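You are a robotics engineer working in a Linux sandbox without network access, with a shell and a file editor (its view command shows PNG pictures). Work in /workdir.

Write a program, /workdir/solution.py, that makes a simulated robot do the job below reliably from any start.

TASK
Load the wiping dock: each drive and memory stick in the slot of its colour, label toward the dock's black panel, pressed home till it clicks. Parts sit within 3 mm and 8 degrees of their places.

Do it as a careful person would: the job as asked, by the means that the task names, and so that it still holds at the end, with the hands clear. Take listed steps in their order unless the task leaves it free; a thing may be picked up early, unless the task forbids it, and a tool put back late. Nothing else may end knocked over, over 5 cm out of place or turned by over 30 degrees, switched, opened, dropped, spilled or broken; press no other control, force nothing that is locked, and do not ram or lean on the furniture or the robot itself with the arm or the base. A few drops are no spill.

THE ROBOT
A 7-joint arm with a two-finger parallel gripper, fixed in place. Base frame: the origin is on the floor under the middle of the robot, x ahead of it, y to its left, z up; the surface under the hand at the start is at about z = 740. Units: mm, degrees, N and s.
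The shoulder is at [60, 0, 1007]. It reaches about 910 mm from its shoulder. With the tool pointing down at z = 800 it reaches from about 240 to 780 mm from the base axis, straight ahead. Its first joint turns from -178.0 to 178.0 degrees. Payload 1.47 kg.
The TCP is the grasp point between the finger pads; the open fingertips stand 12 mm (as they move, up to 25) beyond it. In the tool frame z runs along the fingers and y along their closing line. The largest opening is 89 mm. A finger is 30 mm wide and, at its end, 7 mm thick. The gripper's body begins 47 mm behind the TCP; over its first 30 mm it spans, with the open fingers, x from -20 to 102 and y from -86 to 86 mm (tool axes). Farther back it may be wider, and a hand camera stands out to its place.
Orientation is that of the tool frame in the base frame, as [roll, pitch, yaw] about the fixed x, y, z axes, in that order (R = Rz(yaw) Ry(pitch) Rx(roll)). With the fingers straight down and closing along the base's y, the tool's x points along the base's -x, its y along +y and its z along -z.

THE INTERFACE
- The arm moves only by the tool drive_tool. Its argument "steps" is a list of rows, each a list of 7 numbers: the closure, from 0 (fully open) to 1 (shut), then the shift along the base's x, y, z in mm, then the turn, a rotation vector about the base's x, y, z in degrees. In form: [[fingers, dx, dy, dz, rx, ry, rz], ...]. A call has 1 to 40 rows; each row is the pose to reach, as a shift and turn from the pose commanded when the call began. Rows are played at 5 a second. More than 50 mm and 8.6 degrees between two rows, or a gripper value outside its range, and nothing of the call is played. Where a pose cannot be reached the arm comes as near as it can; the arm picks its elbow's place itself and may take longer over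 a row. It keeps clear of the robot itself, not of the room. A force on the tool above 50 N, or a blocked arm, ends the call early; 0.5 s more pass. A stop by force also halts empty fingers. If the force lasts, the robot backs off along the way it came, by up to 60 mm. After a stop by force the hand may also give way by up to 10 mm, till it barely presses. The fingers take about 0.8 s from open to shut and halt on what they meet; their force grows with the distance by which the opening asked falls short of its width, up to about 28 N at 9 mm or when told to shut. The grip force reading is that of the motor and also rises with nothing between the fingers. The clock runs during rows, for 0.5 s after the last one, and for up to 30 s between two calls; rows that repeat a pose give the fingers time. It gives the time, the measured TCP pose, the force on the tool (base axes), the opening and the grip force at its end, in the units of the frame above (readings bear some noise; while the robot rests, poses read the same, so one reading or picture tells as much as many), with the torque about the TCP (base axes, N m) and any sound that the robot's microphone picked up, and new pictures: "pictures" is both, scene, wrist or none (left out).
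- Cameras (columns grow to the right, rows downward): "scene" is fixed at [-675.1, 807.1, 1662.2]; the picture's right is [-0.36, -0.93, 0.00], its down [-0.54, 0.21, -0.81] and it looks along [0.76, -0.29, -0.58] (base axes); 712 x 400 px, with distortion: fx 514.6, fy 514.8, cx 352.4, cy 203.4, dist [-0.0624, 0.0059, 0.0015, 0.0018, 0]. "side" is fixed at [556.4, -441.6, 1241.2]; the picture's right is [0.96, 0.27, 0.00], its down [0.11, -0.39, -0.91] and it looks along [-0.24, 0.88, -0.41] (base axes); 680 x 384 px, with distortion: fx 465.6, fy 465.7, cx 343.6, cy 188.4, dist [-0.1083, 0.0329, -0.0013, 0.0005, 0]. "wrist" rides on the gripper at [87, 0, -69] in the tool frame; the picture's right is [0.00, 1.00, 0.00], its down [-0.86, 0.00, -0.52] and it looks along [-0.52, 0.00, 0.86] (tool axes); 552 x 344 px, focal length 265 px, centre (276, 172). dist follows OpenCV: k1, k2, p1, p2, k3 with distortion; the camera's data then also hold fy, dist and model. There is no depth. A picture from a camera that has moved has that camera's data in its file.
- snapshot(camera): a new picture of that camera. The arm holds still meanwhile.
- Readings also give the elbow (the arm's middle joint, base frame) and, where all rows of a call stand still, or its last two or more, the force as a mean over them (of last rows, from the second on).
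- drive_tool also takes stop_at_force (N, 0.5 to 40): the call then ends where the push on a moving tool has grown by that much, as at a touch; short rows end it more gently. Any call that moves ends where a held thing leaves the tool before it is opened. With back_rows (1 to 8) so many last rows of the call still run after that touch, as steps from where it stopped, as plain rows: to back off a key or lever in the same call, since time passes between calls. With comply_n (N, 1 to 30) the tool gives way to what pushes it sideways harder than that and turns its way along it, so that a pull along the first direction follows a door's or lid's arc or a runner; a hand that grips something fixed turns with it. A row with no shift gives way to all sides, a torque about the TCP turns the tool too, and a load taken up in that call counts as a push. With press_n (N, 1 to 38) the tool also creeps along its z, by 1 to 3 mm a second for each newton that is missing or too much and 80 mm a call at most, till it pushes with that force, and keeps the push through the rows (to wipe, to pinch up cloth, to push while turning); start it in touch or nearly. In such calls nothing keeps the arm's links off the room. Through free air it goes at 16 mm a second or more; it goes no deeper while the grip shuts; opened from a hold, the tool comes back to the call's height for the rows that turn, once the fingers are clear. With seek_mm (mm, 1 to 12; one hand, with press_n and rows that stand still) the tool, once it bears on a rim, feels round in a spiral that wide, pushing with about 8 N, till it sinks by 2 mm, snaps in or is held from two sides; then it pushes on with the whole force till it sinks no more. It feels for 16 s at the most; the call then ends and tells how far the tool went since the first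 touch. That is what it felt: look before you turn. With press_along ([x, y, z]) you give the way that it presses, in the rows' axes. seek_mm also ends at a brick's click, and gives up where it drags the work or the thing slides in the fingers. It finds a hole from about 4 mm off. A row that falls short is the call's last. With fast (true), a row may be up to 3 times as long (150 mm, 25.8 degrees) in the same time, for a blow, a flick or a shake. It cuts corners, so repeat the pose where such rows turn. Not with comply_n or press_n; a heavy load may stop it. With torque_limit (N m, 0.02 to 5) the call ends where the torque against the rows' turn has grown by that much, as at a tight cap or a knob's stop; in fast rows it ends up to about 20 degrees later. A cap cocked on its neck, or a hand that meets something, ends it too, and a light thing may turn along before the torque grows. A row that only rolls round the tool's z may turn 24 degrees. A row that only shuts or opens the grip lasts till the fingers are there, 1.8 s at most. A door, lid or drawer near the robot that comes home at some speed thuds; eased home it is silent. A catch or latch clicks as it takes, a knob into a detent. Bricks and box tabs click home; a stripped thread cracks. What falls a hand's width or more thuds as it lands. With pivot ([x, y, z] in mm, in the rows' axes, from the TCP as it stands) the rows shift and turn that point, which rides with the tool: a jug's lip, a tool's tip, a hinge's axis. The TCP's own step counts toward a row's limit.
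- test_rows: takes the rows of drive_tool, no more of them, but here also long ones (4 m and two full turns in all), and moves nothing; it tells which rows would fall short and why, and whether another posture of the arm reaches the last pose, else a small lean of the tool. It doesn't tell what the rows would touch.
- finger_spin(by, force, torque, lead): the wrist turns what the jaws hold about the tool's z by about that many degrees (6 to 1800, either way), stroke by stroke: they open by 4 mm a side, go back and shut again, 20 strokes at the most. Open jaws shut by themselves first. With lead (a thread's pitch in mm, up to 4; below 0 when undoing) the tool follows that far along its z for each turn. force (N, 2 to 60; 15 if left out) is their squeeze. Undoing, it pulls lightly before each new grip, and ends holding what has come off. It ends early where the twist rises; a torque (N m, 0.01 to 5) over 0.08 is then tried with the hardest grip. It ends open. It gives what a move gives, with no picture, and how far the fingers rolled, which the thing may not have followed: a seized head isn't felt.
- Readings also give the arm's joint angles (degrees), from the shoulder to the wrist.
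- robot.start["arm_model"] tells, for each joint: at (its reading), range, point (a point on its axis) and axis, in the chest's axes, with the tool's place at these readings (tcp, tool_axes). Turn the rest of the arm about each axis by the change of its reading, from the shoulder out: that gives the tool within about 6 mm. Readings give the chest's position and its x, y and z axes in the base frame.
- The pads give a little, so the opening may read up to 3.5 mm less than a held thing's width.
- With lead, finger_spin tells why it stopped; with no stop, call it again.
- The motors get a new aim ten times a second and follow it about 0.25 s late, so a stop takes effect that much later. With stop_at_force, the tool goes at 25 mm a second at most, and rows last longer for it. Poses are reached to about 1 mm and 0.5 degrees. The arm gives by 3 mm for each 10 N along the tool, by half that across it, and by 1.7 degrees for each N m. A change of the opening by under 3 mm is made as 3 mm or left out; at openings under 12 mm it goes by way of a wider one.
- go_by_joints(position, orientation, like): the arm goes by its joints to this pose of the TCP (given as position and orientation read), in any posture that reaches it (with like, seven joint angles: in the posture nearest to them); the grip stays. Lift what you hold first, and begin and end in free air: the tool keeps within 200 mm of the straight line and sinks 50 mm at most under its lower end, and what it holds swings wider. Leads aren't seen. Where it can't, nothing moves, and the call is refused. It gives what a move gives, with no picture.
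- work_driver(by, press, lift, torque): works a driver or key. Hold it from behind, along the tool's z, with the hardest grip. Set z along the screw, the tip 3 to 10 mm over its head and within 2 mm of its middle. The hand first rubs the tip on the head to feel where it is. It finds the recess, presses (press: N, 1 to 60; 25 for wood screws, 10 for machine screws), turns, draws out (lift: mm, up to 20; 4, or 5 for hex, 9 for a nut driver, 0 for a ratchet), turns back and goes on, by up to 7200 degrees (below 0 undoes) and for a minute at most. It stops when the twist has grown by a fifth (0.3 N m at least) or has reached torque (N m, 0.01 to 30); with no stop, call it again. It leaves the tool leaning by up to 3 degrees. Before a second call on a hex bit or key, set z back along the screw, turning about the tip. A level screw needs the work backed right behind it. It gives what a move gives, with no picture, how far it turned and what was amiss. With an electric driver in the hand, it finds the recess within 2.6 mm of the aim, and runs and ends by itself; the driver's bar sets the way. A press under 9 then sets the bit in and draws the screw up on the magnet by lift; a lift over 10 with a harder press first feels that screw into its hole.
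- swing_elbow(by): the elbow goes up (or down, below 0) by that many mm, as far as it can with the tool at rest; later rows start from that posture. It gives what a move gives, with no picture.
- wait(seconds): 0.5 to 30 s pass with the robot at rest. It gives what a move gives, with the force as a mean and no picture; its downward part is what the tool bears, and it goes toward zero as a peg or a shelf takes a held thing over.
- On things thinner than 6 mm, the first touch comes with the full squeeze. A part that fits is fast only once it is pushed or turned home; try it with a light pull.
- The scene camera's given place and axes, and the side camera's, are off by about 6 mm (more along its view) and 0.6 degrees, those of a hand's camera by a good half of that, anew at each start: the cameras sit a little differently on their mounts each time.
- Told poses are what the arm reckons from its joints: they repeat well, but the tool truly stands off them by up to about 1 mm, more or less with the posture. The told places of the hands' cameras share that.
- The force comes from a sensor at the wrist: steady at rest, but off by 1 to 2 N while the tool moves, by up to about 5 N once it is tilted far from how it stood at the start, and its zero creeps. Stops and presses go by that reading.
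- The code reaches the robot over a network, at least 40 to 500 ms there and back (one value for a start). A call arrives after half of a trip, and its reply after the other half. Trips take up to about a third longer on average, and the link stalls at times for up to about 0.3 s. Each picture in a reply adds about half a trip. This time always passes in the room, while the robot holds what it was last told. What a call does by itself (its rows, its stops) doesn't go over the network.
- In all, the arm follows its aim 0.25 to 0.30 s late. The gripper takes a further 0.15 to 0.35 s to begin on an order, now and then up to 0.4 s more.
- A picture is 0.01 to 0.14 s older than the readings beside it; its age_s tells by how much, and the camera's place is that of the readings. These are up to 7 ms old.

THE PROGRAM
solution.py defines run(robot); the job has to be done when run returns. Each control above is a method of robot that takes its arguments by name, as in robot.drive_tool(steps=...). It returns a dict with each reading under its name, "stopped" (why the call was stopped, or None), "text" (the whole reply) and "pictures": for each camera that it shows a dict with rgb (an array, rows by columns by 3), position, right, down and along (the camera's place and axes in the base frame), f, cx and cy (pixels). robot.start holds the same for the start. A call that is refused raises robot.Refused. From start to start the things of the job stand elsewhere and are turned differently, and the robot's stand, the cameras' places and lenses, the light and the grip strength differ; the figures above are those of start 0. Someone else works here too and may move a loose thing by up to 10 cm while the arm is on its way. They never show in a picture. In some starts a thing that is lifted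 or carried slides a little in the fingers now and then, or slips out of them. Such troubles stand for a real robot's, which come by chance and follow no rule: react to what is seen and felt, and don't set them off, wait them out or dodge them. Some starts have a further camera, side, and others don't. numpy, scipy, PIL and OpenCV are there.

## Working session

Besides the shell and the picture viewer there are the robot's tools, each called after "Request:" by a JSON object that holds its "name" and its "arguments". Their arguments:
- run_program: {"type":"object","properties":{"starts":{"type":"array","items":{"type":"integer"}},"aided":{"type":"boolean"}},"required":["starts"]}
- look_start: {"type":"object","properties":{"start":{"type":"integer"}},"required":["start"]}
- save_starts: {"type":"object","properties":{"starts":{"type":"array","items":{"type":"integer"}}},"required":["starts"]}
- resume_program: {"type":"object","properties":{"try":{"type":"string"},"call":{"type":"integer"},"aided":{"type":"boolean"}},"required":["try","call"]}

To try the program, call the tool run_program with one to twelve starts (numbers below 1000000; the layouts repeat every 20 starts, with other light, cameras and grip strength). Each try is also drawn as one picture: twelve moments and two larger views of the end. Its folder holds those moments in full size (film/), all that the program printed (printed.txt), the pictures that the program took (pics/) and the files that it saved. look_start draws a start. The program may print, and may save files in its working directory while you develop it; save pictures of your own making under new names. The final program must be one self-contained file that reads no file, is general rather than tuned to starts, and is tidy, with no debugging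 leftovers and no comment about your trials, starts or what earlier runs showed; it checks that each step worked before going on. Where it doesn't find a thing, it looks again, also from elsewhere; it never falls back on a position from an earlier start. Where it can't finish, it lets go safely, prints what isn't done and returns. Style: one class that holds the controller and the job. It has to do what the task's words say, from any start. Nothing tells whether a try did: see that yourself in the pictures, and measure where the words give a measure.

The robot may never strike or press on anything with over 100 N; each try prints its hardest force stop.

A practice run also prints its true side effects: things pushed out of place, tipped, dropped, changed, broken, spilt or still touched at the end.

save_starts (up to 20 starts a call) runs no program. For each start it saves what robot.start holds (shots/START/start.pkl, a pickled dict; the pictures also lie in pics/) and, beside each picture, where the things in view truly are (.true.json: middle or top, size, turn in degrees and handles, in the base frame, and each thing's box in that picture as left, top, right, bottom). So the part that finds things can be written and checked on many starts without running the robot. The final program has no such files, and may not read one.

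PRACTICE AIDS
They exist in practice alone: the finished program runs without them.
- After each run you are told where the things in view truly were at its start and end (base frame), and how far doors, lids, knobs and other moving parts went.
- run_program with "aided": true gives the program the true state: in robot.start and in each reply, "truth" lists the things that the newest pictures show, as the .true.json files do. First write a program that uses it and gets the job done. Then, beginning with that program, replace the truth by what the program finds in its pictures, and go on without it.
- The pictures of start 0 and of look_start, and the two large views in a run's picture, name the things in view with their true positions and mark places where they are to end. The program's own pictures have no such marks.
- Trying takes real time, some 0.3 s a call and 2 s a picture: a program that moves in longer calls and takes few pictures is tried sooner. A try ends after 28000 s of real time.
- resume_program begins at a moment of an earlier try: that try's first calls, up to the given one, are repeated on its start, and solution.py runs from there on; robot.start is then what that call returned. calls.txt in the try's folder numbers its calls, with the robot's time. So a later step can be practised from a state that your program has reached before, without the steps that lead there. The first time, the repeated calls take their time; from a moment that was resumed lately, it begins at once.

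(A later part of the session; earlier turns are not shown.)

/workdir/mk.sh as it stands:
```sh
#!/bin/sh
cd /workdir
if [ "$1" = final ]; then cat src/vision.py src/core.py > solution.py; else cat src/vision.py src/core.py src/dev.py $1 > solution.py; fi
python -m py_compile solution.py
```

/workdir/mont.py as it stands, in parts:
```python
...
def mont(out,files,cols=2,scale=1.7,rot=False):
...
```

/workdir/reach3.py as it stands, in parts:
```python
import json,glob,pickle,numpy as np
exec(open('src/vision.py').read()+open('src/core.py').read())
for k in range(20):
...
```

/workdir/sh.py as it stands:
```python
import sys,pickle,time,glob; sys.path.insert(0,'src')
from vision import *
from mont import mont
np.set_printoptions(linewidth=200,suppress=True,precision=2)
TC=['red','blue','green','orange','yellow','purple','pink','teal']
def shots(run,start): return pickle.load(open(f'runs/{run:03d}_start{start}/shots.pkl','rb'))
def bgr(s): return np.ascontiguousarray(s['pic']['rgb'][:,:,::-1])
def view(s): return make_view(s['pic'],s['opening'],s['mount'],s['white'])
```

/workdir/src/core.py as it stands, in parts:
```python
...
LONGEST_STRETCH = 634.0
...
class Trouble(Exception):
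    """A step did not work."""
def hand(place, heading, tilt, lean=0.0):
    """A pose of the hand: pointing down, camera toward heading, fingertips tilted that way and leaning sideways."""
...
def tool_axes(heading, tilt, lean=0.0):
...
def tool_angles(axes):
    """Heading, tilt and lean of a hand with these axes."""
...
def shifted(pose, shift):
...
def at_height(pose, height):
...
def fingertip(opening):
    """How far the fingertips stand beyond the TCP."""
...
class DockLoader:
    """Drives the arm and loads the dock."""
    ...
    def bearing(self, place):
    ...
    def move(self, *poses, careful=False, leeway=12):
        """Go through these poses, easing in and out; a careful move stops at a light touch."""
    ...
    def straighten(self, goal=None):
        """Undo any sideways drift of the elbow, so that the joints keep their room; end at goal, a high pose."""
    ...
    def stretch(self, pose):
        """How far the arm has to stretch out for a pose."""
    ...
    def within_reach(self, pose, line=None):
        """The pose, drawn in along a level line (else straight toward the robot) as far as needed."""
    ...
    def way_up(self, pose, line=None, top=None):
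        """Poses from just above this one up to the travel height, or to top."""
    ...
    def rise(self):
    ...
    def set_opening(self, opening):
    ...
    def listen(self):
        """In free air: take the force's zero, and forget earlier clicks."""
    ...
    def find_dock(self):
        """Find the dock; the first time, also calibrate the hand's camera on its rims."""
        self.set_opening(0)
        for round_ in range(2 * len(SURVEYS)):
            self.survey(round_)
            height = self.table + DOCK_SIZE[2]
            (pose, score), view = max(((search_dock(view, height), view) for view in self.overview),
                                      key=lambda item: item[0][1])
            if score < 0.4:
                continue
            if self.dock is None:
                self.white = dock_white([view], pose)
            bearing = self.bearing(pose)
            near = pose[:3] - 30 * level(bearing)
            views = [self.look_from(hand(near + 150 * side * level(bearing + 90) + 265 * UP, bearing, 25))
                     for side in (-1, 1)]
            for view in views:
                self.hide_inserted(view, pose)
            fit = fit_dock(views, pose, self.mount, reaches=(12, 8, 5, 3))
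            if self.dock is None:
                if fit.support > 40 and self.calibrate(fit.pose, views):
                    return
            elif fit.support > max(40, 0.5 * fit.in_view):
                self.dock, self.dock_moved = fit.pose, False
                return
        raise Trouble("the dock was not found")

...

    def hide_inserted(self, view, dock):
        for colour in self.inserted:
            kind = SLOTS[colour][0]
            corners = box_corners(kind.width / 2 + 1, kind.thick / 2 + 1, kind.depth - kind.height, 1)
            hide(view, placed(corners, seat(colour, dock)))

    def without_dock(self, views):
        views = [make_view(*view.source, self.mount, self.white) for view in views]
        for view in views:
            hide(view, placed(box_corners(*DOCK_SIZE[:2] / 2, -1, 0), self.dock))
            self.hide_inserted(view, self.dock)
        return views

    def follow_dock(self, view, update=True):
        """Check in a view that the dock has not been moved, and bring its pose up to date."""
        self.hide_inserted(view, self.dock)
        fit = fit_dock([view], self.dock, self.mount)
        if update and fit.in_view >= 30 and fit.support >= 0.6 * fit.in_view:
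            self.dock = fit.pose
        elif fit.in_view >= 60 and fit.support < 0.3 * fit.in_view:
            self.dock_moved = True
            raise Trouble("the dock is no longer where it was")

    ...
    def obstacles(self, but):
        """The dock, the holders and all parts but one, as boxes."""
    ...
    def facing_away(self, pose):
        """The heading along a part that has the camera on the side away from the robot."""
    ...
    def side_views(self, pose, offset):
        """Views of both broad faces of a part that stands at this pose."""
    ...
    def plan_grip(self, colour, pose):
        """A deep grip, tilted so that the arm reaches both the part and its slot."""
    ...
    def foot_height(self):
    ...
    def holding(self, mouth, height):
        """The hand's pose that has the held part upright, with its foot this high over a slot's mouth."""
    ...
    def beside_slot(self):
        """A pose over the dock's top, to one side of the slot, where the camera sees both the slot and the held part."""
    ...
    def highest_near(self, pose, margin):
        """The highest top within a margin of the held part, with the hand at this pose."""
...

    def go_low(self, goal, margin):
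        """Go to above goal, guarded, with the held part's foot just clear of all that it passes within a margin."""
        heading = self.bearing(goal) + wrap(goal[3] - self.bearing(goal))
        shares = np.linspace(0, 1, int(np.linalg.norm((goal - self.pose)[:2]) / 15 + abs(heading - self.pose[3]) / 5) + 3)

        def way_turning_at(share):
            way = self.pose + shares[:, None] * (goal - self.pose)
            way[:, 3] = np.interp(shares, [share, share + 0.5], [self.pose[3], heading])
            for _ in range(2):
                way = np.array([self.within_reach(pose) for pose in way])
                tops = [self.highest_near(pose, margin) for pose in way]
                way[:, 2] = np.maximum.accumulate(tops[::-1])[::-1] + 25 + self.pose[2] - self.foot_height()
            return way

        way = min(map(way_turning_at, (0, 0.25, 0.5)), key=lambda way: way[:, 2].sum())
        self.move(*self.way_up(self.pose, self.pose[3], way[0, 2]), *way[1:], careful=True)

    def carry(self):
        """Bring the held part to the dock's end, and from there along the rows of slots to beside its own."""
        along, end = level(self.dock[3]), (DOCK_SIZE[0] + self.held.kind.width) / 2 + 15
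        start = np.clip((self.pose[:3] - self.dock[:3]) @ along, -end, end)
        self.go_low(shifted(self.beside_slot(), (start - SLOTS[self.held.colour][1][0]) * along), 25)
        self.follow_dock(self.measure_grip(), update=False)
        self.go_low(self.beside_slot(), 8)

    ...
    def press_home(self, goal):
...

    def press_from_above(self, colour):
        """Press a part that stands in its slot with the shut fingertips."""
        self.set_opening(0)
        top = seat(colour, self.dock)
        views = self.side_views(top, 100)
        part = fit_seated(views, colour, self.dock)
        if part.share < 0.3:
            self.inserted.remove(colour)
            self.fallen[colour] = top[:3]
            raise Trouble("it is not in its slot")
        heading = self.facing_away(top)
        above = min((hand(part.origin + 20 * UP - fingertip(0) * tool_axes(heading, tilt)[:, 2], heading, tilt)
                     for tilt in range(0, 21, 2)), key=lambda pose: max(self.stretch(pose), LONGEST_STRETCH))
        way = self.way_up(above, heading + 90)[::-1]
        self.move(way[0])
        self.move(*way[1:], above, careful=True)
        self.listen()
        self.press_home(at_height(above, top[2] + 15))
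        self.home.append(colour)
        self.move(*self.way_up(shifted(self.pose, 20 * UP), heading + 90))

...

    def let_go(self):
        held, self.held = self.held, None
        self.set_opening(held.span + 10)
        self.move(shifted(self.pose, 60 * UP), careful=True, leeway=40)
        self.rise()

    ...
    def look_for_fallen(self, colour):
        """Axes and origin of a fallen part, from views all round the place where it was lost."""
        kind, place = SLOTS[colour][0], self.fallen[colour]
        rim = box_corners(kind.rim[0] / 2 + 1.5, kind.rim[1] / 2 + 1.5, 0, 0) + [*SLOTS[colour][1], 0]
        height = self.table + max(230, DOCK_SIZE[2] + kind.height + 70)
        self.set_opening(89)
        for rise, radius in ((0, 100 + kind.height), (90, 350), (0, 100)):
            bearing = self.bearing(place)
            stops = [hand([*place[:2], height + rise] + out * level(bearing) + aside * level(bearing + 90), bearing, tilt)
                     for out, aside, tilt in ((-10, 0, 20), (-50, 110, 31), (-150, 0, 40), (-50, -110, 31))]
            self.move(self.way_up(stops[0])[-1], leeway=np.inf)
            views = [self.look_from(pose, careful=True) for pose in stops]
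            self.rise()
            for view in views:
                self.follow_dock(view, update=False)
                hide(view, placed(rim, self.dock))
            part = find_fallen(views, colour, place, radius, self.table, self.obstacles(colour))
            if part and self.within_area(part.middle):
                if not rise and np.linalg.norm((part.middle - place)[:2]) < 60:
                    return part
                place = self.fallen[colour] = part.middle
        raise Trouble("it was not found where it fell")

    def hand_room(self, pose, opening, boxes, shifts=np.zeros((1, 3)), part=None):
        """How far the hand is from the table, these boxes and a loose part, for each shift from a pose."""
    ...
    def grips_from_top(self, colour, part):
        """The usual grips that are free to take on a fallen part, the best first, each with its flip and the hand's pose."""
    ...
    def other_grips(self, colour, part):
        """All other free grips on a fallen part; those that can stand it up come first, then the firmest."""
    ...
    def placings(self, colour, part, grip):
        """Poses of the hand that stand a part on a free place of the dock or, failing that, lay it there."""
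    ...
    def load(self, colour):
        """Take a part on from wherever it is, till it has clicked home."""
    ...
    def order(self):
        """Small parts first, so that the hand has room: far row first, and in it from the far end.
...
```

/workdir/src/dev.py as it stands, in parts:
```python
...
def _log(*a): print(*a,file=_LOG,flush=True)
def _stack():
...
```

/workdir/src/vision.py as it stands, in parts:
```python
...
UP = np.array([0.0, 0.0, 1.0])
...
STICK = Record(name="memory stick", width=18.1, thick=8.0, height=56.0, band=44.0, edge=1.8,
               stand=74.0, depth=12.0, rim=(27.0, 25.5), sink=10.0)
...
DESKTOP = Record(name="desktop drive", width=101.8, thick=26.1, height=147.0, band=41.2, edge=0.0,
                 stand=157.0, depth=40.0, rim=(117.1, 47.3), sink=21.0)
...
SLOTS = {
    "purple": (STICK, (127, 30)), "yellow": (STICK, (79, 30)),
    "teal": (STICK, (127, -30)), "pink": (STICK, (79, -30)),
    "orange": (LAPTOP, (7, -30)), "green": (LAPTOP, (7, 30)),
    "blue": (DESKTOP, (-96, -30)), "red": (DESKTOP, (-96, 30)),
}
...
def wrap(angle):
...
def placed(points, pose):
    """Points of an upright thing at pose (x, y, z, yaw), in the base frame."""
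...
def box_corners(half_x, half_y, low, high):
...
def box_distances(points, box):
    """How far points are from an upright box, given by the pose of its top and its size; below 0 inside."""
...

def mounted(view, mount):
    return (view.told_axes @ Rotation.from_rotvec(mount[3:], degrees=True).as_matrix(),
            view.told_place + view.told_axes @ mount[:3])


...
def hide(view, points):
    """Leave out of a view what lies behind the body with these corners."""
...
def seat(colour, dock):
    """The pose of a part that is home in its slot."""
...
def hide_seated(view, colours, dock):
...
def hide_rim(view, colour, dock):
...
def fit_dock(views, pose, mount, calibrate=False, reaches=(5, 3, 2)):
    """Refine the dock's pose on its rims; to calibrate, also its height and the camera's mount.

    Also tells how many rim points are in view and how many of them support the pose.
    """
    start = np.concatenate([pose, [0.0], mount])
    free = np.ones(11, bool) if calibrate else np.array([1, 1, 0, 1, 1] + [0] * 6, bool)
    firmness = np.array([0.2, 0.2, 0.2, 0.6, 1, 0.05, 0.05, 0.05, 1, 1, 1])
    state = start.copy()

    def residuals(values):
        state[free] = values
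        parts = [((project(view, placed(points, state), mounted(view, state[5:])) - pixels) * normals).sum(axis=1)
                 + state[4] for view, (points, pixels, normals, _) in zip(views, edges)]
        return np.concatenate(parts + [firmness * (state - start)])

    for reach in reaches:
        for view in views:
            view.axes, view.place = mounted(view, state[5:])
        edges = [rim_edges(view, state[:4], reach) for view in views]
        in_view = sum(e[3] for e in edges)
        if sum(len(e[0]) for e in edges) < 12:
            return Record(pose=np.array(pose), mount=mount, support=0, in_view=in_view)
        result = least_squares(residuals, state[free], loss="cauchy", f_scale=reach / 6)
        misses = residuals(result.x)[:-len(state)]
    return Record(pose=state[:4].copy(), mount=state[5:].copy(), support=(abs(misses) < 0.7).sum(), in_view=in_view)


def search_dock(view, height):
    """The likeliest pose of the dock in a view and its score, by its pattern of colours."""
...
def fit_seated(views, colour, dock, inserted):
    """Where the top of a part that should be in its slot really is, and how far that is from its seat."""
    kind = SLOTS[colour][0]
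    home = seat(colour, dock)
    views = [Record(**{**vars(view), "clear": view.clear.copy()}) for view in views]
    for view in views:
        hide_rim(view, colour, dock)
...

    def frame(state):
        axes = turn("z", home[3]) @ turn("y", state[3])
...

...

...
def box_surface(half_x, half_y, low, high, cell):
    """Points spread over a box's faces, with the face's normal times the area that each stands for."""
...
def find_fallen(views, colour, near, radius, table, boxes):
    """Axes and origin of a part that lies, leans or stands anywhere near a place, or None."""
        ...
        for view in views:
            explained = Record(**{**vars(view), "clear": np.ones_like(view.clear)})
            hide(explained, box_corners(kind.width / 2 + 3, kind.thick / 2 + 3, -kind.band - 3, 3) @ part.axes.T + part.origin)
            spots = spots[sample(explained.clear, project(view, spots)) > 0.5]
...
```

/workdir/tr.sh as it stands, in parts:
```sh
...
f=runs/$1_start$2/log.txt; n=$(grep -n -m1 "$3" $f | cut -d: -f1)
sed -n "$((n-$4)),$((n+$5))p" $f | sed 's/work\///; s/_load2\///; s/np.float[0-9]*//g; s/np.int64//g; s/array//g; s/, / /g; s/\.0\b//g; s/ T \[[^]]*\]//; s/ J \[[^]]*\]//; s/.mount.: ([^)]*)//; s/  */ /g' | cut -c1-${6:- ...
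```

```bash
cd /workdir && cat > carry.py <<'E'
# offline: clearance, reach and height along the carry for all layouts
from sh import *
import os
from multiprocessing import Pool
exec(open('src/core.py').read())
if not os.path.exists('layouts.pkl'):
    LAY={}
    for st in range(20):
        for f in sorted(glob.glob(f'runs/*_start{st}/shots.pkl'))[::-1]:
            S=pickle.load(open(f,'rb')); s=S[-1] if S else {}
            if len(s.get('stands',{}))==8 and not any(np.linalg.norm(p[:2]-s['dock'][:2])<170 for p in s['stands'].values()): LAY[st]=(s['dock'],s['stands']); break
    pickle.dump(LAY,open('layouts.pkl','wb'))
LAY=pickle.load(open('layouts.pkl','rb'))
class Sim(DockLoader):
    def drive(s,rows,**k):
        p,a=s.pose[:3].copy(),s.axes.copy()
        for r in rows:
            s.axes=Rotation.from_rotvec(r[3:],degrees=True).as_matrix()@a; h,t,l=tool_angles(s.axes)
            s.pose=hand(p+r[:3],s.pose[3]+wrap(h-s.pose[3]),t,l); s.path.append(s.pose.copy())
        return True
    def measure_grip(s,firm=False): return None
    def follow_dock(s,v,update=True): pass
def one(st):
    j=Sim(Record(start=pickle.load(open(f'shots/{st}/start.pkl','rb')))); j.dock,j.stands=LAY[st]; j.stands=dict(j.stands); j.table=j.dock[2]-62
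    out=[];R=[]
    for c in sum(j.order(),[]):
        k=SLOTS[c][0]; pose=j.stands[c]; g=j.plan_grip(c,pose); h=j.facing_away(pose)
        j.held=Record(colour=c,kind=k,span=k.thick,grip=g,known=g,flip=h-pose[3],doubtful=False)
        j.pose=j.holding(at_height(pose,j.table+30),15); j.pose[3]=j.bearing(j.pose)+wrap(j.pose[3]-j.bearing(j.pose)); j.axes=tool_axes(*j.pose[3:]); j.path=[]
        j.carry(); end=np.linalg.norm((j.pose-j.beside_slot())[:3])
        surf=box_surface(k.width/2,k.thick/2,-k.height,0,6)[0]; boxes=j.obstacles(c); cl=[];hr=[];foot=[]
        for p in j.path:
            pts=placed(surf-g[:3],p); cl.append(min(box_distances(pts,b).min() for b in boxes)); hr.append(j.hand_room(p,k.thick,boxes)[0]); foot.append(pts[:,2].min()-j.table)
        r=(min(cl),min(hr),max(map(j.stretch,j.path)),np.mean(foot),len(j.path),end); R.append(r)
        if r[0]<7 or r[1]<5 or r[2]>638 or end>3: out.append(f'{c} gap {r[0]:.0f} hand {r[1]:.0f} stretch {r[2]:.0f} end {end:.0f}')
        j.inserted.append(c)
    return st,out,R
if __name__=='__main__':
    A=Pool(2).map(one,sorted(LAY))
    for st,o,R in A:
        if o: print(st,o)
    R=np.array([a[2] for a in A]); print(len(A),'mean foot',R[...,3].mean(axis=0).round(),'rows',R[...,4].mean(axis=0).round())
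E
time OMP_NUM_THREADS=1 python carry.py
```

```text
0 ['blue gap 7 hand 30 stretch 633 end 0']
2 ['red gap -4 hand 17 stretch 634 end 0']
3 ['red gap 6 hand 19 stretch 634 end 0']
8 ['red gap -1 hand 17 stretch 634 end 0']
11 ['red gap 3 hand 16 stretch 634 end 0']
13 ['red gap 2 hand 17 stretch 634 end 0']
18 ['red gap -3 hand 16 stretch 634 end 0']
11 mean foot [ 97.  89.  94.  90.  91.  85. 109. 128.] rows [ 89.  73.  85.  73.  90.  84.  86. 101.]
real	0m33.456s
user	0m59.151s
sys	0m1.368s
```

```bash
cd /workdir && cat > mklay.py <<'E'
from sh import *
import json
LAY=pickle.load(open('layouts.pkl','rb'))
for st in range(20):
    if st in LAY: continue
    lists=[json.load(open(f))['things'] for f in glob.glob(f'shots/{st}/pics/*.true.json')]
    for T in lists:
        P=[t for t in T if t['name'] in('desktop drive','laptop drive','memory stick')]; D=[t for t in T if t['name']=='wiping dock']
        if len(P)==8 and D:
            f=lambda t:np.array([*t['centre'][:2],t['foot_top_z'][1],t['yaw']])
            LAY[st]=(f(D[0]),{c:f(t) for c,t in zip(TC,P)}); break
    else: print('missing',st)
pickle.dump(LAY,open('layouts.pkl','wb')); print(sorted(LAY))
E
python mklay.py; python - <<'E'
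p='/workdir/src/core.py'; s=open(p).read()
old=s[s.index("    def go_low("):s.index("    def carry(")]
new='''    def go_low(self, goal, margin):
        """Go to above goal, guarded, with the held part's foot just clear of all that it passes within a margin."""
        heading = self.bearing(goal) + wrap(goal[3] - self.bearing(goal))
        shares = np.linspace(0, 1, int(np.linalg.norm((goal - self.pose)[:2]) / 15 + abs(heading - self.pose[3]) / 5) + 3)

        def plan(turn_at, line):
            way = self.pose + np.append(shares, 1)[:, None] * (goal - self.pose)
            way[:, 3] = np.interp(np.append(shares, 1), [turn_at, turn_at + 0.5], [self.pose[3], heading])
            for _ in range(2):
                way = np.array([self.within_reach(pose, line) for pose in way])
                tops = [self.highest_near(pose, margin) for pose in [way[0], *way[:-1]]]
                way[:, 2] = np.maximum.accumulate(tops[::-1])[::-1] + 25 + self.pose[2] - self.foot_height()
            return way

        def cost(way):
            jump = np.linalg.norm(np.diff(way[:, :2], axis=0), axis=1).max()
            return way[:, 2].mean() + jump + 10 * max(max(map(self.stretch, way)) - LONGEST_STRETCH, 0)

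        way = min((plan(*choice) for choice in product((0, 0.25, 0.5), (None, self.dock[3]))), key=cost)
        self.move(*self.way_up(self.pose, self.pose[3], way[0, 2]), *way[1:], careful=True)

'''
open(p,'w').write(s.replace(old,new))
E
time OMP_NUM_THREADS=1 python carry.py
```

```text
[0, 1, 2, 3, 4, 5, 6, 7, 8, 9, 10, 11, 12, 13, 14, 15, 16, 17, 18, 19]
1 ['red gap 14 hand 88 stretch 634 end 72']
2 ['red gap 14 hand 89 stretch 641 end 72']
8 ['red gap 14 hand 88 stretch 634 end 72']
10 ['red gap 14 hand 89 stretch 634 end 72']
11 ['red gap 14 hand 87 stretch 634 end 72']
20 mean foot [100.  90.  95.  89.  91.  86. 107. 112.] rows [89. 74. 87. 71. 86. 86. 84. 90.]
real	1m35.591s
user	2m58.092s
sys	0m0.198s
```

```bash
cd /workdir && sed -i 's/return way\[:, 2\].mean() + jump + 10 \* max/return way[:, 2].mean() + way[-1, 2] + 0.5 * jump + 10 * max/' src/core.py && time OMP_NUM_THREADS=1 python carry.py
```

```text
1 ['red gap 14 hand 88 stretch 634 end 72']
2 ['red gap 14 hand 89 stretch 641 end 72']
8 ['red gap 14 hand 88 stretch 634 end 72']
10 ['red gap 14 hand 89 stretch 634 end 72']
11 ['red gap 14 hand 87 stretch 634 end 72']
20 mean foot [100.  90.  95.  89.  91.  86. 106. 112.] rows [89. 74. 87. 71. 86. 86. 84. 90.]
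real	1m17.096s
user	2m22.134s
sys	0m0.183s
```

```bash
cd /workdir && cat > t1.py <<'E'
from carry import *
st=2
j=Sim(Record(start=pickle.load(open(f'shots/{st}/start.pkl','rb')))); j.dock,j.stands=LAY[st]; j.table=j.dock[2]-62
j.inserted=[c for c in SLOTS if c!='red']; c='red'; k=DESKTOP; pose=j.stands[c]; g=j.plan_grip(c,pose); h=j.facing_away(pose)
j.held=Record(colour=c,kind=k,span=k.thick,grip=g,known=g,flip=h-pose[3],doubtful=False)
b=j.beside_slot(); print(g,b,j.stretch(b))
for z in (957,1000,1040,1062):
    p=at_height(b,z); print(z,j.stretch(p).round(),[ (j.within_reach(p,l)-p)[:2].round() for l in (None,j.dock[3])],[j.highest_near(j.within_reach(p,l),8) for l in (None,j.dock[3])])
E
OMP_NUM_THREADS=1 python t1.py
```

```text
[  0.   0. -21.  10.] [327.56 564.36 953.38 -71.57  10.     0.  ] 614.0816790159248
957 615.0 [array([0., 0.]), array([0., 0.])] [np.float64(802.3778342216057), np.float64(802.3778342216057)]
1000 631.0 [array([0., 0.]), array([0., 0.])] [np.float64(802.3778342216057), np.float64(802.3778342216057)]
1040 647.0 [array([ -7., -14.]), array([  6., -19.])] [np.float64(909.3778342216057), np.float64(874.3778342216057)]
1062 657.0 [array([-12., -25.]), array([ 11., -34.])] [np.float64(909.3778342216057), np.float64(874.3778342216057)]
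```

```bash
cd /workdir && sed -i 's/j.carry(); end=/j.carry(); j.move(j.beside_slot(),careful=True); end=/' carry.py && time OMP_NUM_THREADS=1 python carry.py
```

```text
2 ['red gap 14 hand 17 stretch 641 end 0']
20 mean foot [100.  90.  95.  89.  91.  86. 105. 110.] rows [91. 76. 89. 73. 88. 88. 86. 96.]
real	1m12.123s
user	2m12.809s
sys	0m0.104s
```

```bash
cd /workdir && python - <<'E'
p='src/vision.py'; s=open(p).read()
s=s.replace('''    views = [Record(**{**vars(view), "clear": view.clear.copy()}) for view in views]
''','''    views = [copied(view) for view in views]
''')
s=s.replace('''def mounted(view, mount):''','''def copied(view):
    """The same view, with a mask of its own."""
    return Record(**{**vars(view), "clear": view.clear.copy()})


def mounted(view, mount):''')
s=s.replace('''            explained = Record(**{**vars(view), "clear": np.ones_like(view.clear)})
''','''            explained = copied(view)
            explained.clear[:] = 1
''')
open(p,'w').write(s)
p='src/core.py'; s=open(p).read()
old=s[s.index("    def hide_inserted("):s.index("    def without_dock(")]
s=s.replace(old,'')
s=s.replace('''            for view in views:
                self.hide_inserted(view, pose)
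''','''            for view in views:
                hide_seated(view, self.inserted, pose)
''')
s=s.replace("            self.hide_inserted(view, self.dock)\n        return views","            hide_seated(view, self.inserted, self.dock)\n        return views")
s=s.replace('''    def follow_dock(self, view, update=True):
        """Check in a view that the dock has not been moved, and bring its pose up to date."""
        self.hide_inserted(view, self.dock)
        fit = fit_dock([view], self.dock, self.mount)
''','''    def follow_dock(self, *views, update=True):
        """Check in these views that the dock has not been moved, and bring its pose up to date."""
        for view in views:
            hide_seated(view, self.inserted, self.dock)
        fit = fit_dock(views, self.dock, self.mount)
''')
s=s.replace('''                for view in views:
                    self.follow_dock(view, update=False)
                views = self.without_dock(views)
''','''                self.follow_dock(*views, update=False)
                views = self.without_dock(views)
''')
s=s.replace('''        rim = box_corners(kind.rim[0] / 2 + 1.5, kind.rim[1] / 2 + 1.5, 0, 0) + [*SLOTS[colour][1], 0]
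''','')
s=s.replace('''            for view in views:
                self.follow_dock(view, update=False)
                hide(view, placed(rim, self.dock))
''','''            self.follow_dock(*views, update=False)
            for view in views:
                hide_rim(view, colour, self.dock)
''')
old=s[s.index("    def press_from_above("):s.index("    def let_go(")]
new='''    def look_at_seats(self):
        """Where the parts in the dock really are, by views from both sides and from three places along it."""
        self.set_opening(0)
        self.straighten()
        stops = [np.array([*placed([along, 0, rise], self.dock), self.dock[3]]) for along, rise in ((-96, 107), (7, 72), (103, 44))]
        views = [view for stop in stops for view in self.side_views(stop, 100)]
        self.rise()
        self.follow_dock(*map(copied, views))
        return {colour: fit_seated(views, colour, self.dock, self.inserted) for colour in self.inserted}

    def press_from_above(self, colour):
        """Press a part that stands in its slot with the shut fingertips, and feel that it is down."""
        part, top = self.look_at_seats()[colour], seat(colour, self.dock)
        if part.share < 0.3:
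            self.inserted.remove(colour)
            self.fallen[colour] = top[:3]
            raise Trouble("it is not in its slot")
        heading = self.facing_away(top)
        above = min((hand(part.origin + 20 * UP - fingertip(0) * tool_axes(heading, tilt)[:, 2], heading, tilt)
                     for tilt in range(0, 21, 2)), key=lambda pose: max(self.stretch(pose), LONGEST_STRETCH))
        way = self.way_up(above, heading)[::-1]
        self.move(way[0])
        self.move(*way[1:], above, careful=True)
        self.listen()
        self.press_home(at_height(above, top[2] + 15))
        lowest = self.pose[2] + fingertip(0) * self.axes[2, 2] - 15 * abs(self.axes[2, 0])
        self.move(*self.way_up(shifted(self.pose, 20 * UP), heading))
        if not (self.heard_click or -5 < lowest - top[2] < 0.5):
            raise Trouble("it does not go home")
        self.home.append(colour)

    def inspect(self):
        """Parts that are seen to be off their seats no longer count as home."""
        try:
            parts = self.look_at_seats()
        except Trouble:
            self.find_dock()
            parts = self.look_at_seats()
        self.home = [colour for colour in self.home
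                     if parts[colour].share > 0.3 and parts[colour].offset < (3.5 if SLOTS[colour][0] is STICK else 2.0)]

'''
s=s.replace(old,new)
open(p,'w').write(s)
E
grep -n "hide_inserted" src/*.py
cat > t1.py <<'E'
from sh import *
for st in (0,2,3):
    S=shots(14,st); I=[i for i,s in enumerate(S) if 'inspect' in s['tag']][:6]; d=S[I[0]]['dock']
    V=[view(S[i]) for i in I]
    for v in V[::2]:
        p,sc=search_dock(v,d[2]); print(st,round(sc,2),(p-d).round(),end=' | ')
    C=[copied(v) for v in V]
    for v in C: hide_seated(v,SLOTS,d)
    f=fit_dock(C,d,S[I[0]]['mount']); print((f.pose-d).round(1),f.support,f.in_view,[round(fit_seated(V,c,f.pose,list(SLOTS)).offset,1).item() for c in SLOTS])
E
OMP_NUM_THREADS=1 python t1.py
```

```text
0 0.47 [15. 22.  0.  1.] | 0 0.61 [-3. -0.  0.  1.] | 0 0.52 [2. 0. 0. 1.] | [-0.2 -0.   0.   0.1] 426 556 [0.5, 1.2, 1.9, 0.4, 0.3, 0.2, 0.6, 0.4]
2 0.53 [15. -3.  0. -6.] | 2 0.62 [-2. -2.  0. -0.] | 2 0.36 [ 1. -0.  0. -0.] | [ 0.1 -0.1  0.   0.1] 453 547 [2.0, 0.9, 1.1, 2.4, 0.3, 0.5, 0.3, 0.3]
3 0.51 [ 1.  2. -0.  0.] | 3 0.56 [-2. -1.  0.  0.] | 3 0.46 [1. 2. 0. 0.] | [ 0.1 -0.3  0.   0.1] 405 518 [1.8, 0.6, 0.9, 0.4, 0.3, 0.4, 0.5, 0.2]
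```

```bash
cd /workdir && sed -i 's/            if score < 0.4:/            if score < 0.3:/; s/ - 15 \* abs(self.axes\[2, 0\])/ - min(15, SLOTS[colour][0].width \/ 2) * abs(self.axes[2, 0])/' src/core.py && cat > src/exp4.py <<'E'

# ---- experiment: open the fingers somewhere along the carry, as a slip would
def DEV_SETUP(job):
    rng=np.random.default_rng(int(abs(job.pose[0])*10)+DROP_SEED)
    names=list(SLOTS); plan={names[i]:rng.integers(1,4) for i in [*rng.choice(4,2,replace=False),4+rng.integers(2)]+([6+rng.integers(2)] if rng.random()<0.3 else [])}
    drive=job.drive
    def drive2(rows,**k):
        r=drive(rows,**k)
        if job.held and job.held.colour in plan and 'carry' in _stack():
            c=job.held.colour; plan[c]-=1
            if plan[c]==0:
                del plan[c]; _log('DROP',c,job.pose.round(),round(job.foot_height()))
                job.robot.drive_tool(steps=[[1-(job.held.span+8)/89,0,0,0,0,0,0]]*3); drive([[0]*6]*3)
        return r
    job.drive=drive2
DROP_SEED=0
E
./mk.sh src/exp4.py
```

```text
(no output)
```

Request:
{"name": "run_program", "arguments": {"starts": [2,4,6,8], "aided": true}}

```text
start 2: the program ran to its end; ended at 1961 s after 904 calls; force stops 0; side effects: none; picture: runs/015_start2/film.png
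truly, at the start (base frame, mm): wiping dock middle [348.0, 471.0, 771.0], turned -72.0 degrees; desktop drive middle [137.0, 718.0, 823.0], turned 43.0 degrees; desktop drive middle [185.0, 667.0, 823.0], turned -137.0 degrees; laptop drive middle [570.0, 318.0, 800.0], turned -124.0 degrees; laptop drive middle [620.0, 284.0, 800.0], turned 56.0 degrees; memory stick middle [582.0, 202.0, 786.0], turned -124.0 degrees; memory stick middle [507.0, 252.0, 786.0], turned 56.0 degrees; memory stick middle [619.0, 176.0, 786.0], turned 56.0 degrees; memory stick middle [544.0, 227.0, 786.0], turned -124.0 degrees; drive holder middle [161.0, 693.0, 755.0], turned -47.0 degrees; dock leaflet middle [375.0, 800.0, 873.0], turned -45.0 degrees
truly, at the end (base frame, mm): wiping dock middle [348.0, 471.0, 771.0], turned -72.0 degrees; desktop drive middle [346.0, 570.0, 836.0], turned -72.0 degrees; desktop drive middle [289.0, 551.0, 836.0], turned -72.0 degrees; laptop drive middle [379.0, 473.0, 824.0], turned -72.0 degrees; laptop drive middle [322.0, 454.0, 824.0], turned -72.0 degrees; memory stick middle [402.0, 405.0, 818.0], turned -72.0 degrees; memory stick middle [417.0, 358.0, 818.0], turned -72.0 degrees; memory stick middle [345.0, 384.0, 818.0], turned -71.0 degrees; memory stick middle [360.0, 339.0, 818.0], turned -71.0 degrees; mailer leaflet middle [685.0, 487.0, 873.0], turned 135.0 degrees; stick holder middle [595.0, 265.0, 755.0], turned -34.0 degrees
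truly, parts that move: mailer tuck flap turns from 90 (shut) to 0 (open) degrees: -0 at the start, -0 to -0 on the way, -0 at the end
pink: it slipped out of the fingers
teal: it slipped out of the fingers
green: it slipped out of the fingers
All eight parts clicked home.
t 1960.4 calls 904

start 4: the program ran to its end; ended at 1710 s after 855 calls; force stops 0; side effects: none; picture: runs/015_start4/film.png
truly, at the start (base frame, mm): wiping dock middle [347.0, 394.0, 771.0], turned 136.0 degrees; desktop drive middle [129.0, 608.0, 823.0], turned 40.0 degrees; desktop drive middle [174.0, 555.0, 823.0], turned -140.0 degrees; laptop drive middle [583.0, 227.0, 800.0], turned -120.0 degrees; laptop drive middle [635.0, 197.0, 800.0], turned 60.0 degrees; memory stick middle [604.0, 111.0, 786.0], turned -120.0 degrees; memory stick middle [525.0, 156.0, 786.0], turned 60.0 degrees; memory stick middle [643.0, 89.0, 786.0], turned 60.0 degrees; memory stick middle [564.0, 134.0, 786.0], turned -120.0 degrees; stick holder middle [611.0, 176.0, 755.0], turned -30.0 degrees
truly, at the end (base frame, mm): wiping dock middle [347.0, 394.0, 771.0], turned 136.0 degrees; desktop drive middle [394.0, 306.0, 836.0], turned 136.0 degrees; desktop drive middle [436.0, 349.0, 836.0], turned 136.0 degrees; laptop drive middle [320.0, 378.0, 824.0], turned 136.0 degrees; laptop drive middle [528.0, 290.0, 745.0], turned 142.0 degrees; memory stick middle [269.0, 427.0, 818.0], turned 136.0 degrees; memory stick middle [234.0, 462.0, 818.0], turned 135.0 degrees; memory stick middle [311.0, 471.0, 818.0], turned 136.0 degrees; memory stick middle [276.0, 505.0, 818.0], turned 136.0 degrees; dock leaflet middle [362.0, 719.0, 873.0], turned -47.0 degrees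; drive holder middle [151.0, 581.0, 755.0], turned -50.0 degrees; mailer leaflet middle [685.0, 417.0, 873.0], turned 135.0 degrees
truly, parts that move: mailer tuck flap turns from 90 (shut) to 0 (open) degrees: -0 at the start, -0 to -0 on the way, -0 at the end
purple: it slipped out of the fingers
purple: it has to be taken anew
yellow: it slipped out of the fingers
orange: it slipped out of the fingers
orange: it lies where the fingers cannot take it
orange: it lies where the fingers cannot take it
orange: it lies where the fingers cannot take it
orange: it lies where the fingers cannot take it
orange: it lies where the fingers cannot take it
orange: it lies where the fingers cannot take it
orange: it lies where the fingers cannot take it
orange: it lies where the fingers cannot take it
orange: it lies where the fingers cannot take it
orange: it lies where the fingers cannot take it
orange: it lies where the fingers cannot take it
Not done: orange laptop drive
t 1710.4 calls 855

start 6: the program ran to its end; ended at 2970 s after 1324 calls; force stops 0; side effects: wd pink on the floor; picture: runs/015_start6/film.png
truly, at the start (base frame, mm): wiping dock middle [299.0, 408.0, 771.0], turned -48.0 degrees; desktop drive middle [88.0, 626.0, 823.0], turned 31.0 degrees; desktop drive middle [124.0, 566.0, 823.0], turned -149.0 degrees; laptop drive middle [531.0, 232.0, 800.0], turned -150.0 degrees; laptop drive middle [561.0, 180.0, 800.0], turned 30.0 degrees; memory stick middle [491.0, 122.0, 786.0], turned -150.0 degrees; memory stick middle [446.0, 200.0, 786.0], turned 30.0 degrees; memory stick middle [513.0, 83.0, 786.0], turned 30.0 degrees; memory stick middle [468.0, 161.0, 786.0], turned -150.0 degrees; drive holder middle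 [106.0, 596.0, 755.0], turned -59.0 degrees; dock leaflet middle [305.0, 729.0, 873.0], turned -45.0 degrees
truly, at the end (base frame, mm): wiping dock middle [299.0, 408.0, 771.0], turned -48.0 degrees; desktop drive middle [258.0, 498.0, 836.0], turned -48.0 degrees; desktop drive middle [213.0, 458.0, 836.0], turned -48.0 degrees; laptop drive middle [327.0, 422.0, 824.0], turned -48.0 degrees; laptop drive middle [642.0, 240.0, 763.0], turned -103.0 degrees; memory stick middle [375.0, 368.0, 818.0], turned -49.0 degrees; memory stick middle [407.0, 332.0, 818.0], turned -48.0 degrees; memory stick middle [738.0, -405.0, 4.0], turned -60.0 degrees; memory stick middle [362.0, 292.0, 818.0], turned -48.0 degrees; mailer leaflet middle [626.0, 425.0, 873.0], turned 138.0 degrees; stick holder middle [530.0, 174.0, 755.0], turned -60.0 degrees
truly, parts that move: mailer left lid wing turns from 90 (shut) to 0 (open) degrees: 0 at the start, 0 to 0 on the way, 0 at the end; mailer tuck flap turns from 90 (shut) to 0 (open) degrees: -0 at the start, -0 to -0 on the way, -0 at the end
yellow: it slipped out of the fingers
yellow: it lies where the fingers cannot take it
yellow: it lies where the fingers cannot take it
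yellow: it lies where the fingers cannot take it
pink: it slipped out of the fingers
pink: it was not found where it fell
pink: it was not found where it fell
pink: it was not found where it fell
orange: it slipped out of the fingers
orange: the hand was stopped on its way
orange: it lies where the fingers cannot take it
orange: it lies where the fingers cannot take it
pink: it was not found where it fell
pink: it was not found where it fell
pink: it was not found where it fell
pink: it was not found where it fell
orange: it lies where the fingers cannot take it
orange: it lies where the fingers cannot take it
orange: it lies where the fingers cannot take it
orange: the hand was stopped on its way
blue: it slipped out of the fingers
pink: it was not found where it fell
pink: it was not found where it fell
pink: it was not found where it fell
pink: it was not found where it fell
orange: it lies where the fingers cannot take it
orange: it lies where the fingers cannot take it
orange: it lies where the fingers cannot take it
orange: it lies where the fingers cannot take it
Not done: pink memory stick, orange laptop drive
t 2970.3 calls 1324

start 8: the program ran to its end; ended at 1944 s after 964 calls; force stops 0; side effects: none; picture: runs/015_start8/film.png
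truly, at the start (base frame, mm): wiping dock middle [397.0, 489.0, 771.0], turned -46.0 degrees; desktop drive middle [111.0, 654.0, 823.0], turned 72.0 degrees; desktop drive middle [177.0, 631.0, 823.0], turned -108.0 degrees; laptop drive middle [607.0, 287.0, 800.0], turned -162.0 degrees; laptop drive middle [625.0, 230.0, 800.0], turned 18.0 degrees; memory stick middle [544.0, 188.0, 786.0], turned -162.0 degrees; memory stick middle [516.0, 274.0, 786.0], turned 18.0 degrees; memory stick middle [557.0, 145.0, 786.0], turned 18.0 degrees; memory stick middle [530.0, 231.0, 786.0], turned -162.0 degrees; drive holder middle [144.0, 642.0, 755.0], turned -18.0 degrees
truly, at the end (base frame, mm): wiping dock middle [397.0, 489.0, 771.0], turned -46.0 degrees; desktop drive middle [354.0, 578.0, 836.0], turned -46.0 degrees; desktop drive middle [310.0, 537.0, 836.0], turned -46.0 degrees; laptop drive middle [425.0, 504.0, 824.0], turned -46.0 degrees; laptop drive middle [607.0, 303.0, 775.0], turned -22.0 degrees; memory stick middle [475.0, 451.0, 818.0], turned -46.0 degrees; memory stick middle [507.0, 417.0, 818.0], turned -47.0 degrees; memory stick middle [431.0, 410.0, 818.0], turned -46.0 degrees; memory stick middle [464.0, 376.0, 818.0], turned -46.0 degrees; stick holder middle [593.0, 230.0, 755.0], turned -72.0 degrees; mailer leaflet middle [721.0, 452.0, 873.0], turned 135.0 degrees
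truly, parts that move: mailer tuck flap turns from 90 (shut) to 0 (open) degrees: -0 at the start, -0 to -0 on the way, -0 at the end; mailer right lid wing turns from 90 (shut) to 0 (open) degrees: 0 at the start, 0 to 0 on the way, 0 at the end
yellow: it slipped out of the fingers
teal: it slipped out of the fingers
orange: it slipped out of the fingers
orange: it lies where the fingers cannot take it
orange: the fingers missed it
orange: the fingers missed it
orange: the fingers missed it
orange: the fingers missed it
orange: the fingers missed it
orange: the fingers missed it
orange: it lies where the fingers cannot take it
orange: it lies where the fingers cannot take it
orange: it lies where the fingers cannot take it
orange: it lies where the fingers cannot take it
Not done: orange laptop drive
t 1943.7 calls 964
```

```bash
cd /workdir && for s in 2 4 6 8; do echo "== $s"; grep -E "DROP|find_fallen" runs/015_start$s/log.txt | tr -d '\n' | sed 's/DROP/\nDROP/g; s/   > find/\n  /g' | sed 's/np.float[0-9]*//g; s/array//g; s/  */ /g' | cut -c1-110 | uniq | head -12; echo; done
cat > fv.py <<'E'
# fv.py run start:colour[:k] ... : first views of a fallen part
from sh import *
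L=[]
for a in sys.argv[2:]:
    st,c,*k=a.split(':'); S=shots(int(sys.argv[1]),int(st)); I=[i for i,s in enumerate(S) if 'look_for_fallen' in s['tag'] and s['colour']==c]
    k=int(k[0]) if k else 0; print(a,I[::4]); L+=[bgr(S[i]) for i in I[4*k:4*k+4][::2]]
mont('pics/a.png',L,min(len(L),4) if len(L)!=6 else 3,0.9)
E
OMP_NUM_THREADS=1 python fv.py 15 4:orange 6:orange 8:orange 6:yellow
```

```text
== 2

DROP pink [444. 242. 874. -71. 14. 0.] 828
 _fallen ['pink'] {'axes': ([[-0.25, -0. , -0.97],
 _fallen ['pink'] {'axes': ([[ 0.5 , 0. , 0.87],
 _fallen ['pink'] {'axes': ([[-0.86, 0. , 0.51],
 _fallen ['pink'] {'axes': ([[-0.87, 0. , 0.5 ],
 _fallen ['pink'] {'axes': ([[-0.86, -0. , 0.51],
 _fallen ['pink'] {'axes': ([[ 0.85, 0.53, 0. ],
DROP teal [350. 277. 871. 108. 14. -0.] 827
 _fallen ['teal'] {'axes': ([[-0.3 , -0.95, 0. ],
DROP green [512. 300. 900. 95. 14. -0.] 828
 _fallen ['green'] {'axes': ([[ 0.56, -0.64, -0.53],

== 4

DROP purple [436. 224. 876. 135. 14. -0.] 827
 _fallen ['purple'] {'axes': ([[ 0.73, 0.68, 0. ],
 _fallen ['purple'] {'axes': ([[ 0.74, 0.67, -0. ],
DROP yellow [571. 133. 873. 22. 14. -0.] 827
 _fallen ['yellow'] {'axes': ([[ 0.94, -0.35, -0. ],
DROP orange [496. 249. 898. 135. 14. -0.] 827
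 _fallen ['orange'] {'axes': ([[-0.79, -0. , 0.62],
 _fallen ['orange'] {'axes': ([[ 0.79, 0. , 0.62],
 _fallen ['orange'] {'axes': ([[ 0.79, -0. , 0.62],
 _fallen ['orange'] {'axes': ([[ 0.79, 0. , 0.62],
 _fallen ['orange'] {'axes': ([[-0.79, -0. , 0.62],

== 6

DROP yellow [482. 145. 884. 60. 14. 0.] 839
 _fallen ['yellow'] {'axes': ([[ 0. , 0.86, 0.51],
 _fallen ['yellow'] {'axes': ([[-0. , -0.85, 0.53],
 _fallen ['yellow'] {'axes': ([[ 0.29, 0.84, 0.45],
DROP pink [485. 115. 885. -7. 14. -0.] 839
 _fallen ['pink'] None 1.5s
 _fallen ['pink'] None 3.7s
 _fallen ['pink'] None 1.7s
 _fallen ['pink'] None 2.0s
 _fallen ['pink'] None 3.8s
 _fallen ['pink'] None 1.7s

== 8

DROP yellow [536. 252. 889. 105. 14. -0.] 840
 _fallen ['yellow'] {'axes': ([[-0.57, -0. , 0.82],
 _fallen ['yellow'] {'axes': ([[ 0. , -0.54, 0.84],
 _fallen ['yellow'] {'axes': ([[ 0.48, -0. , 0.88],
 _fallen ['yellow'] {'axes': ([[-0.81, -0.59, -0. ],
DROP teal [481. 314. 872. 133. 14. 0.] 827
 _fallen ['teal'] {'axes': ([[ 0.63, 0.78, 0. ],
DROP orange [585. 251. 898. -22. 14. -0.] 828
 _fallen ['orange'] {'axes': ([[ 0.93, -0. , 0.37],
 _fallen ['orange'] {'axes': ([[-0.93, 0.19, -0.32],
 _fallen ['orange'] {'axes': ([[ 0.93, -0.19, -0.32],

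4:orange [66, 70, 74, 78, 82, 94, 98, 102, 106, 130, 134, 138, 142]
6:orange [95, 99, 103, 107, 111, 175, 179, 183, 187, 268, 272, 276, 280]
8:orange [77, 81, 85, 89, 93, 97, 101, 105, 109, 133, 137, 141, 145]
6:yellow [16, 20, 24, 115, 119]
```

View /workdir/pics/a.png

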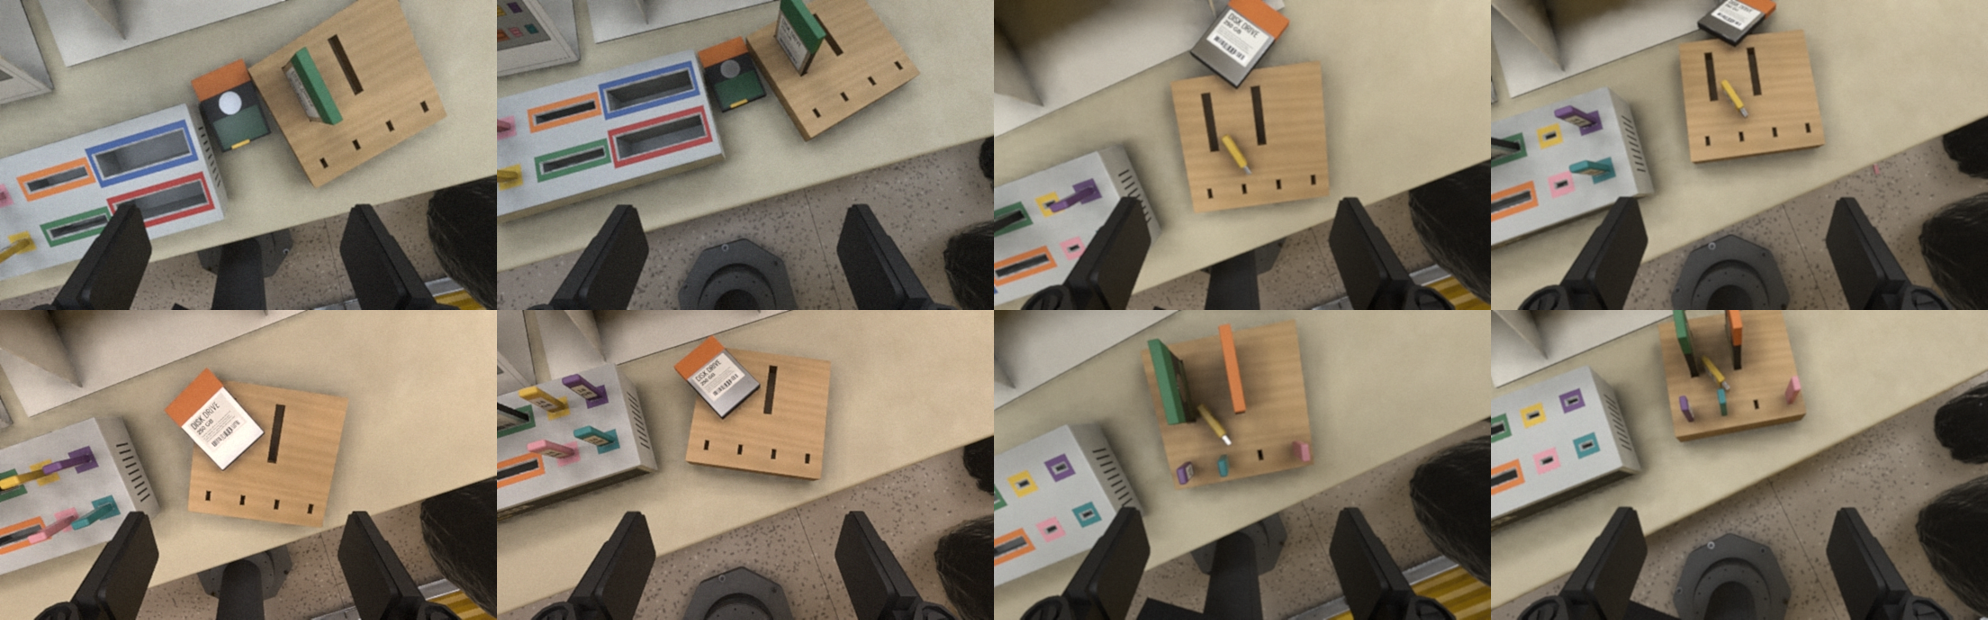

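```bash
cd /workdir && cat > plan.py <<'E'
# plan.py run start:colour:k ... : replay the search and the retrieval plan for the k-th look
from sh import *
exec(open('src/core.py').read())
def setup(run,a):
    st,c,k=a.split(':'); st,k=int(st),int(k); S=shots(run,st); ss=[s for s in S if 'look_for_fallen' in s['tag'] and s['colour']==c][4*k:4*k+4]; s=ss[0]
    j=DockLoader(Record(start=pickle.load(open(f'shots/{st%20}/start.pkl','rb')))); j.dock=s['dock']; j.table=j.dock[2]-62; j.inserted=s['loaded']; j.stands=s['stands']; j.fallen=s['fallen']; j.can_reach=lambda *a:True
    V=[view(s) for s in ss]
    for v in V: hide_seated(v,j.inserted,j.dock); hide_rim(v,c,j.dock)
    part=find_fallen(V,c,j.fallen[c],100+SLOTS[c][0].height,j.table,j.obstacles(c))
    T=[t for s in ss for t in s['truth'] or [] if t['name']==SLOTS[c][0].name]
    t=min(T,key=lambda t:np.linalg.norm(np.array(t['centre'])-part.middle)) if part and T else None
    return j,c,part,t,V,ss
def report(run,a):
    j,c,part,t,V,ss=setup(run,a)
    if not part: return a+' none'
    o=f"{a} centre {(part.origin-part.axes[:,2]*part.size[2]/2).round()} up {part.axes[2].round(2)} share {part.share:.2f} true {t and (t['centre'],t['tilt'])}\n   "
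    for g in j.grips_from_top(c,part): return o+f'top {g[2].round()}'
    G=j.other_grips(c,part)
    for g in G[:12]:
        for p in j.placings(c,part,g): return o+f'{len(G)} grips {"stand" if g.stands_up else "lay"} span {g.span} cost {g.cost:.1f} {g.pose.round()} -> {p.round()}'
    return o+f'{len(G)} grips, no plan {[(g.pose.round().tolist(),bool(g.stands_up)) for g in G[:2]]}'
if __name__=='__main__':
    for a in sys.argv[2:]: print(report(int(sys.argv[1]),a))
E
OMP_NUM_THREADS=1 python plan.py 15 8:orange:0 8:orange:1 8:orange:2 6:orange:0 6:orange:1 4:orange:0 2:pink:0 2:pink:1 2:pink:2 2:pink:3 2:pink:4 8:yellow:0 8:yellow:1 8:yellow:2
```

```text
8:orange:0 centre [607. 304. 773.] up [-0. -1.  0.] share 0.70 true ([607.0, 303.0, 775.0], 90)
   122 grips stand span 69.8 cost 4.3 [601. 290. 790.  68. -25.   0.] -> [317. 549. 837.  34.  65.  -0.]
8:orange:1 centre [607. 303. 775.] up [-0. -1. -0.] share 0.85 true ([607.0, 303.0, 775.0], 90)
   122 grips stand span 69.8 cost 3.8 [601. 289. 790.  68. -25.   0.] -> [318. 550. 837.  34.  65.  -0.]
8:orange:2 centre [632. 365. 795.] up [-0.01  0.85 -0.52] share 0.72 true ([607.0, 303.0, 775.0], 90)
   74 grips lay span 69.8 cost 1.4 [632. 365. 795.  68.  30.   0.] -> [331. 558. 807.  84.  -1.  -0.]
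6:orange:0 centre [645. 236. 783.] up [ 0.18 -0.8  -0.57] share 0.81 true ([636.0, 236.0, 764.0], 101)
   81 grips, no plan [([645.0, 236.0, 783.0, -13.0, -10.0, -10.0], False), ([645.0, 236.0, 783.0, 167.0, 10.0, 10.0], False)]
6:orange:1 centre [646. 238. 779.] up [-0.25  0.79 -0.55] share 0.90 true ([636.0, 236.0, 764.0], 101)
   74 grips, no plan [([646.0, 238.0, 779.0, 166.0, 5.0, 15.0], False), ([646.0, 238.0, 779.0, -14.0, -5.0, -15.0], False)]
4:orange:0 centre [528. 291. 744.] up [0. 1. 0.] share 0.72 true ([528.0, 290.0, 745.0], 90)
   0 grips, no plan []
2:pink:0 centre [401. 275. 744.] up [ 0.  1. -0.] share 0.76 true ([400.0, 275.0, 744.0], 90)
   56 grips lay span 56.0 cost 1.7 [ 399.  267.  761. -105.   -5.    0.] -> [341. 512. 823.  59.  -5.  -0.]
2:pink:1 centre [338. 505. 806.] up [-0.  1. -0.] share 0.62 true ([337.0, 505.0, 806.0], 90)
   201 grips stand span 18.1 cost 2.4 [338. 505. 832. -30. -25.  -0.] -> [337. 441. 830.  59.  65.   0.]
2:pink:2 centre [366. 489. 806.] up [ 0.  1. -0.] share 0.70 true ([365.0, 489.0, 806.0], 90)
   177 grips stand span 18.1 cost 2.4 [366. 489. 832.  59. -25.   0.] -> [337. 441. 830.  59.  65.   0.]
2:pink:3 centre [365. 489. 806.] up [0. 1. 0.] share 0.68 true ([365.0, 489.0, 806.0], 90)
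   177 grips stand span 18.1 cost 2.4 [365. 489. 832.  60. -25.   0.] -> [337. 441. 830.  59.  65.   0.]
2:pink:4 centre [365. 489. 806.] up [ 0. -1.  0.] share 0.71 true ([365.0, 489.0, 806.0], 90)
   177 grips stand span 18.1 cost 2.4 [365. 489. 832.  59. -25.  -0.] -> [337. 441. 830.  59.  65.   0.]
8:yellow:0 centre [452. 181. 744.] up [-0.  1.  0.] share 0.69 true ([454.0, 181.0, 744.0], 90)
   157 grips lay span 18.1 cost 1.3 [452. 181. 766.  35.   0.  -0.] -> [402. 483. 828.  54.  -0.   0.]
8:yellow:1 centre [454. 177. 749.] up [1. 0. 0.] share 0.49 true ([454.0, 181.0, 744.0], 90)
   175 grips lay span 8.0 cost 0.9 [454. 177. 766.  34.   0.  -0.] -> [402. 483. 828.  54.  -0.   0.]
8:yellow:2 centre [453. 180. 744.] up [-0. -1.  0.] share 0.71 true ([454.0, 181.0, 744.0], 90)
   160 grips stand span 18.1 cost 2.8 [468. 188. 770.  29. -25.   0.] -> [386. 462. 847.  54.  65.  -0.]
```

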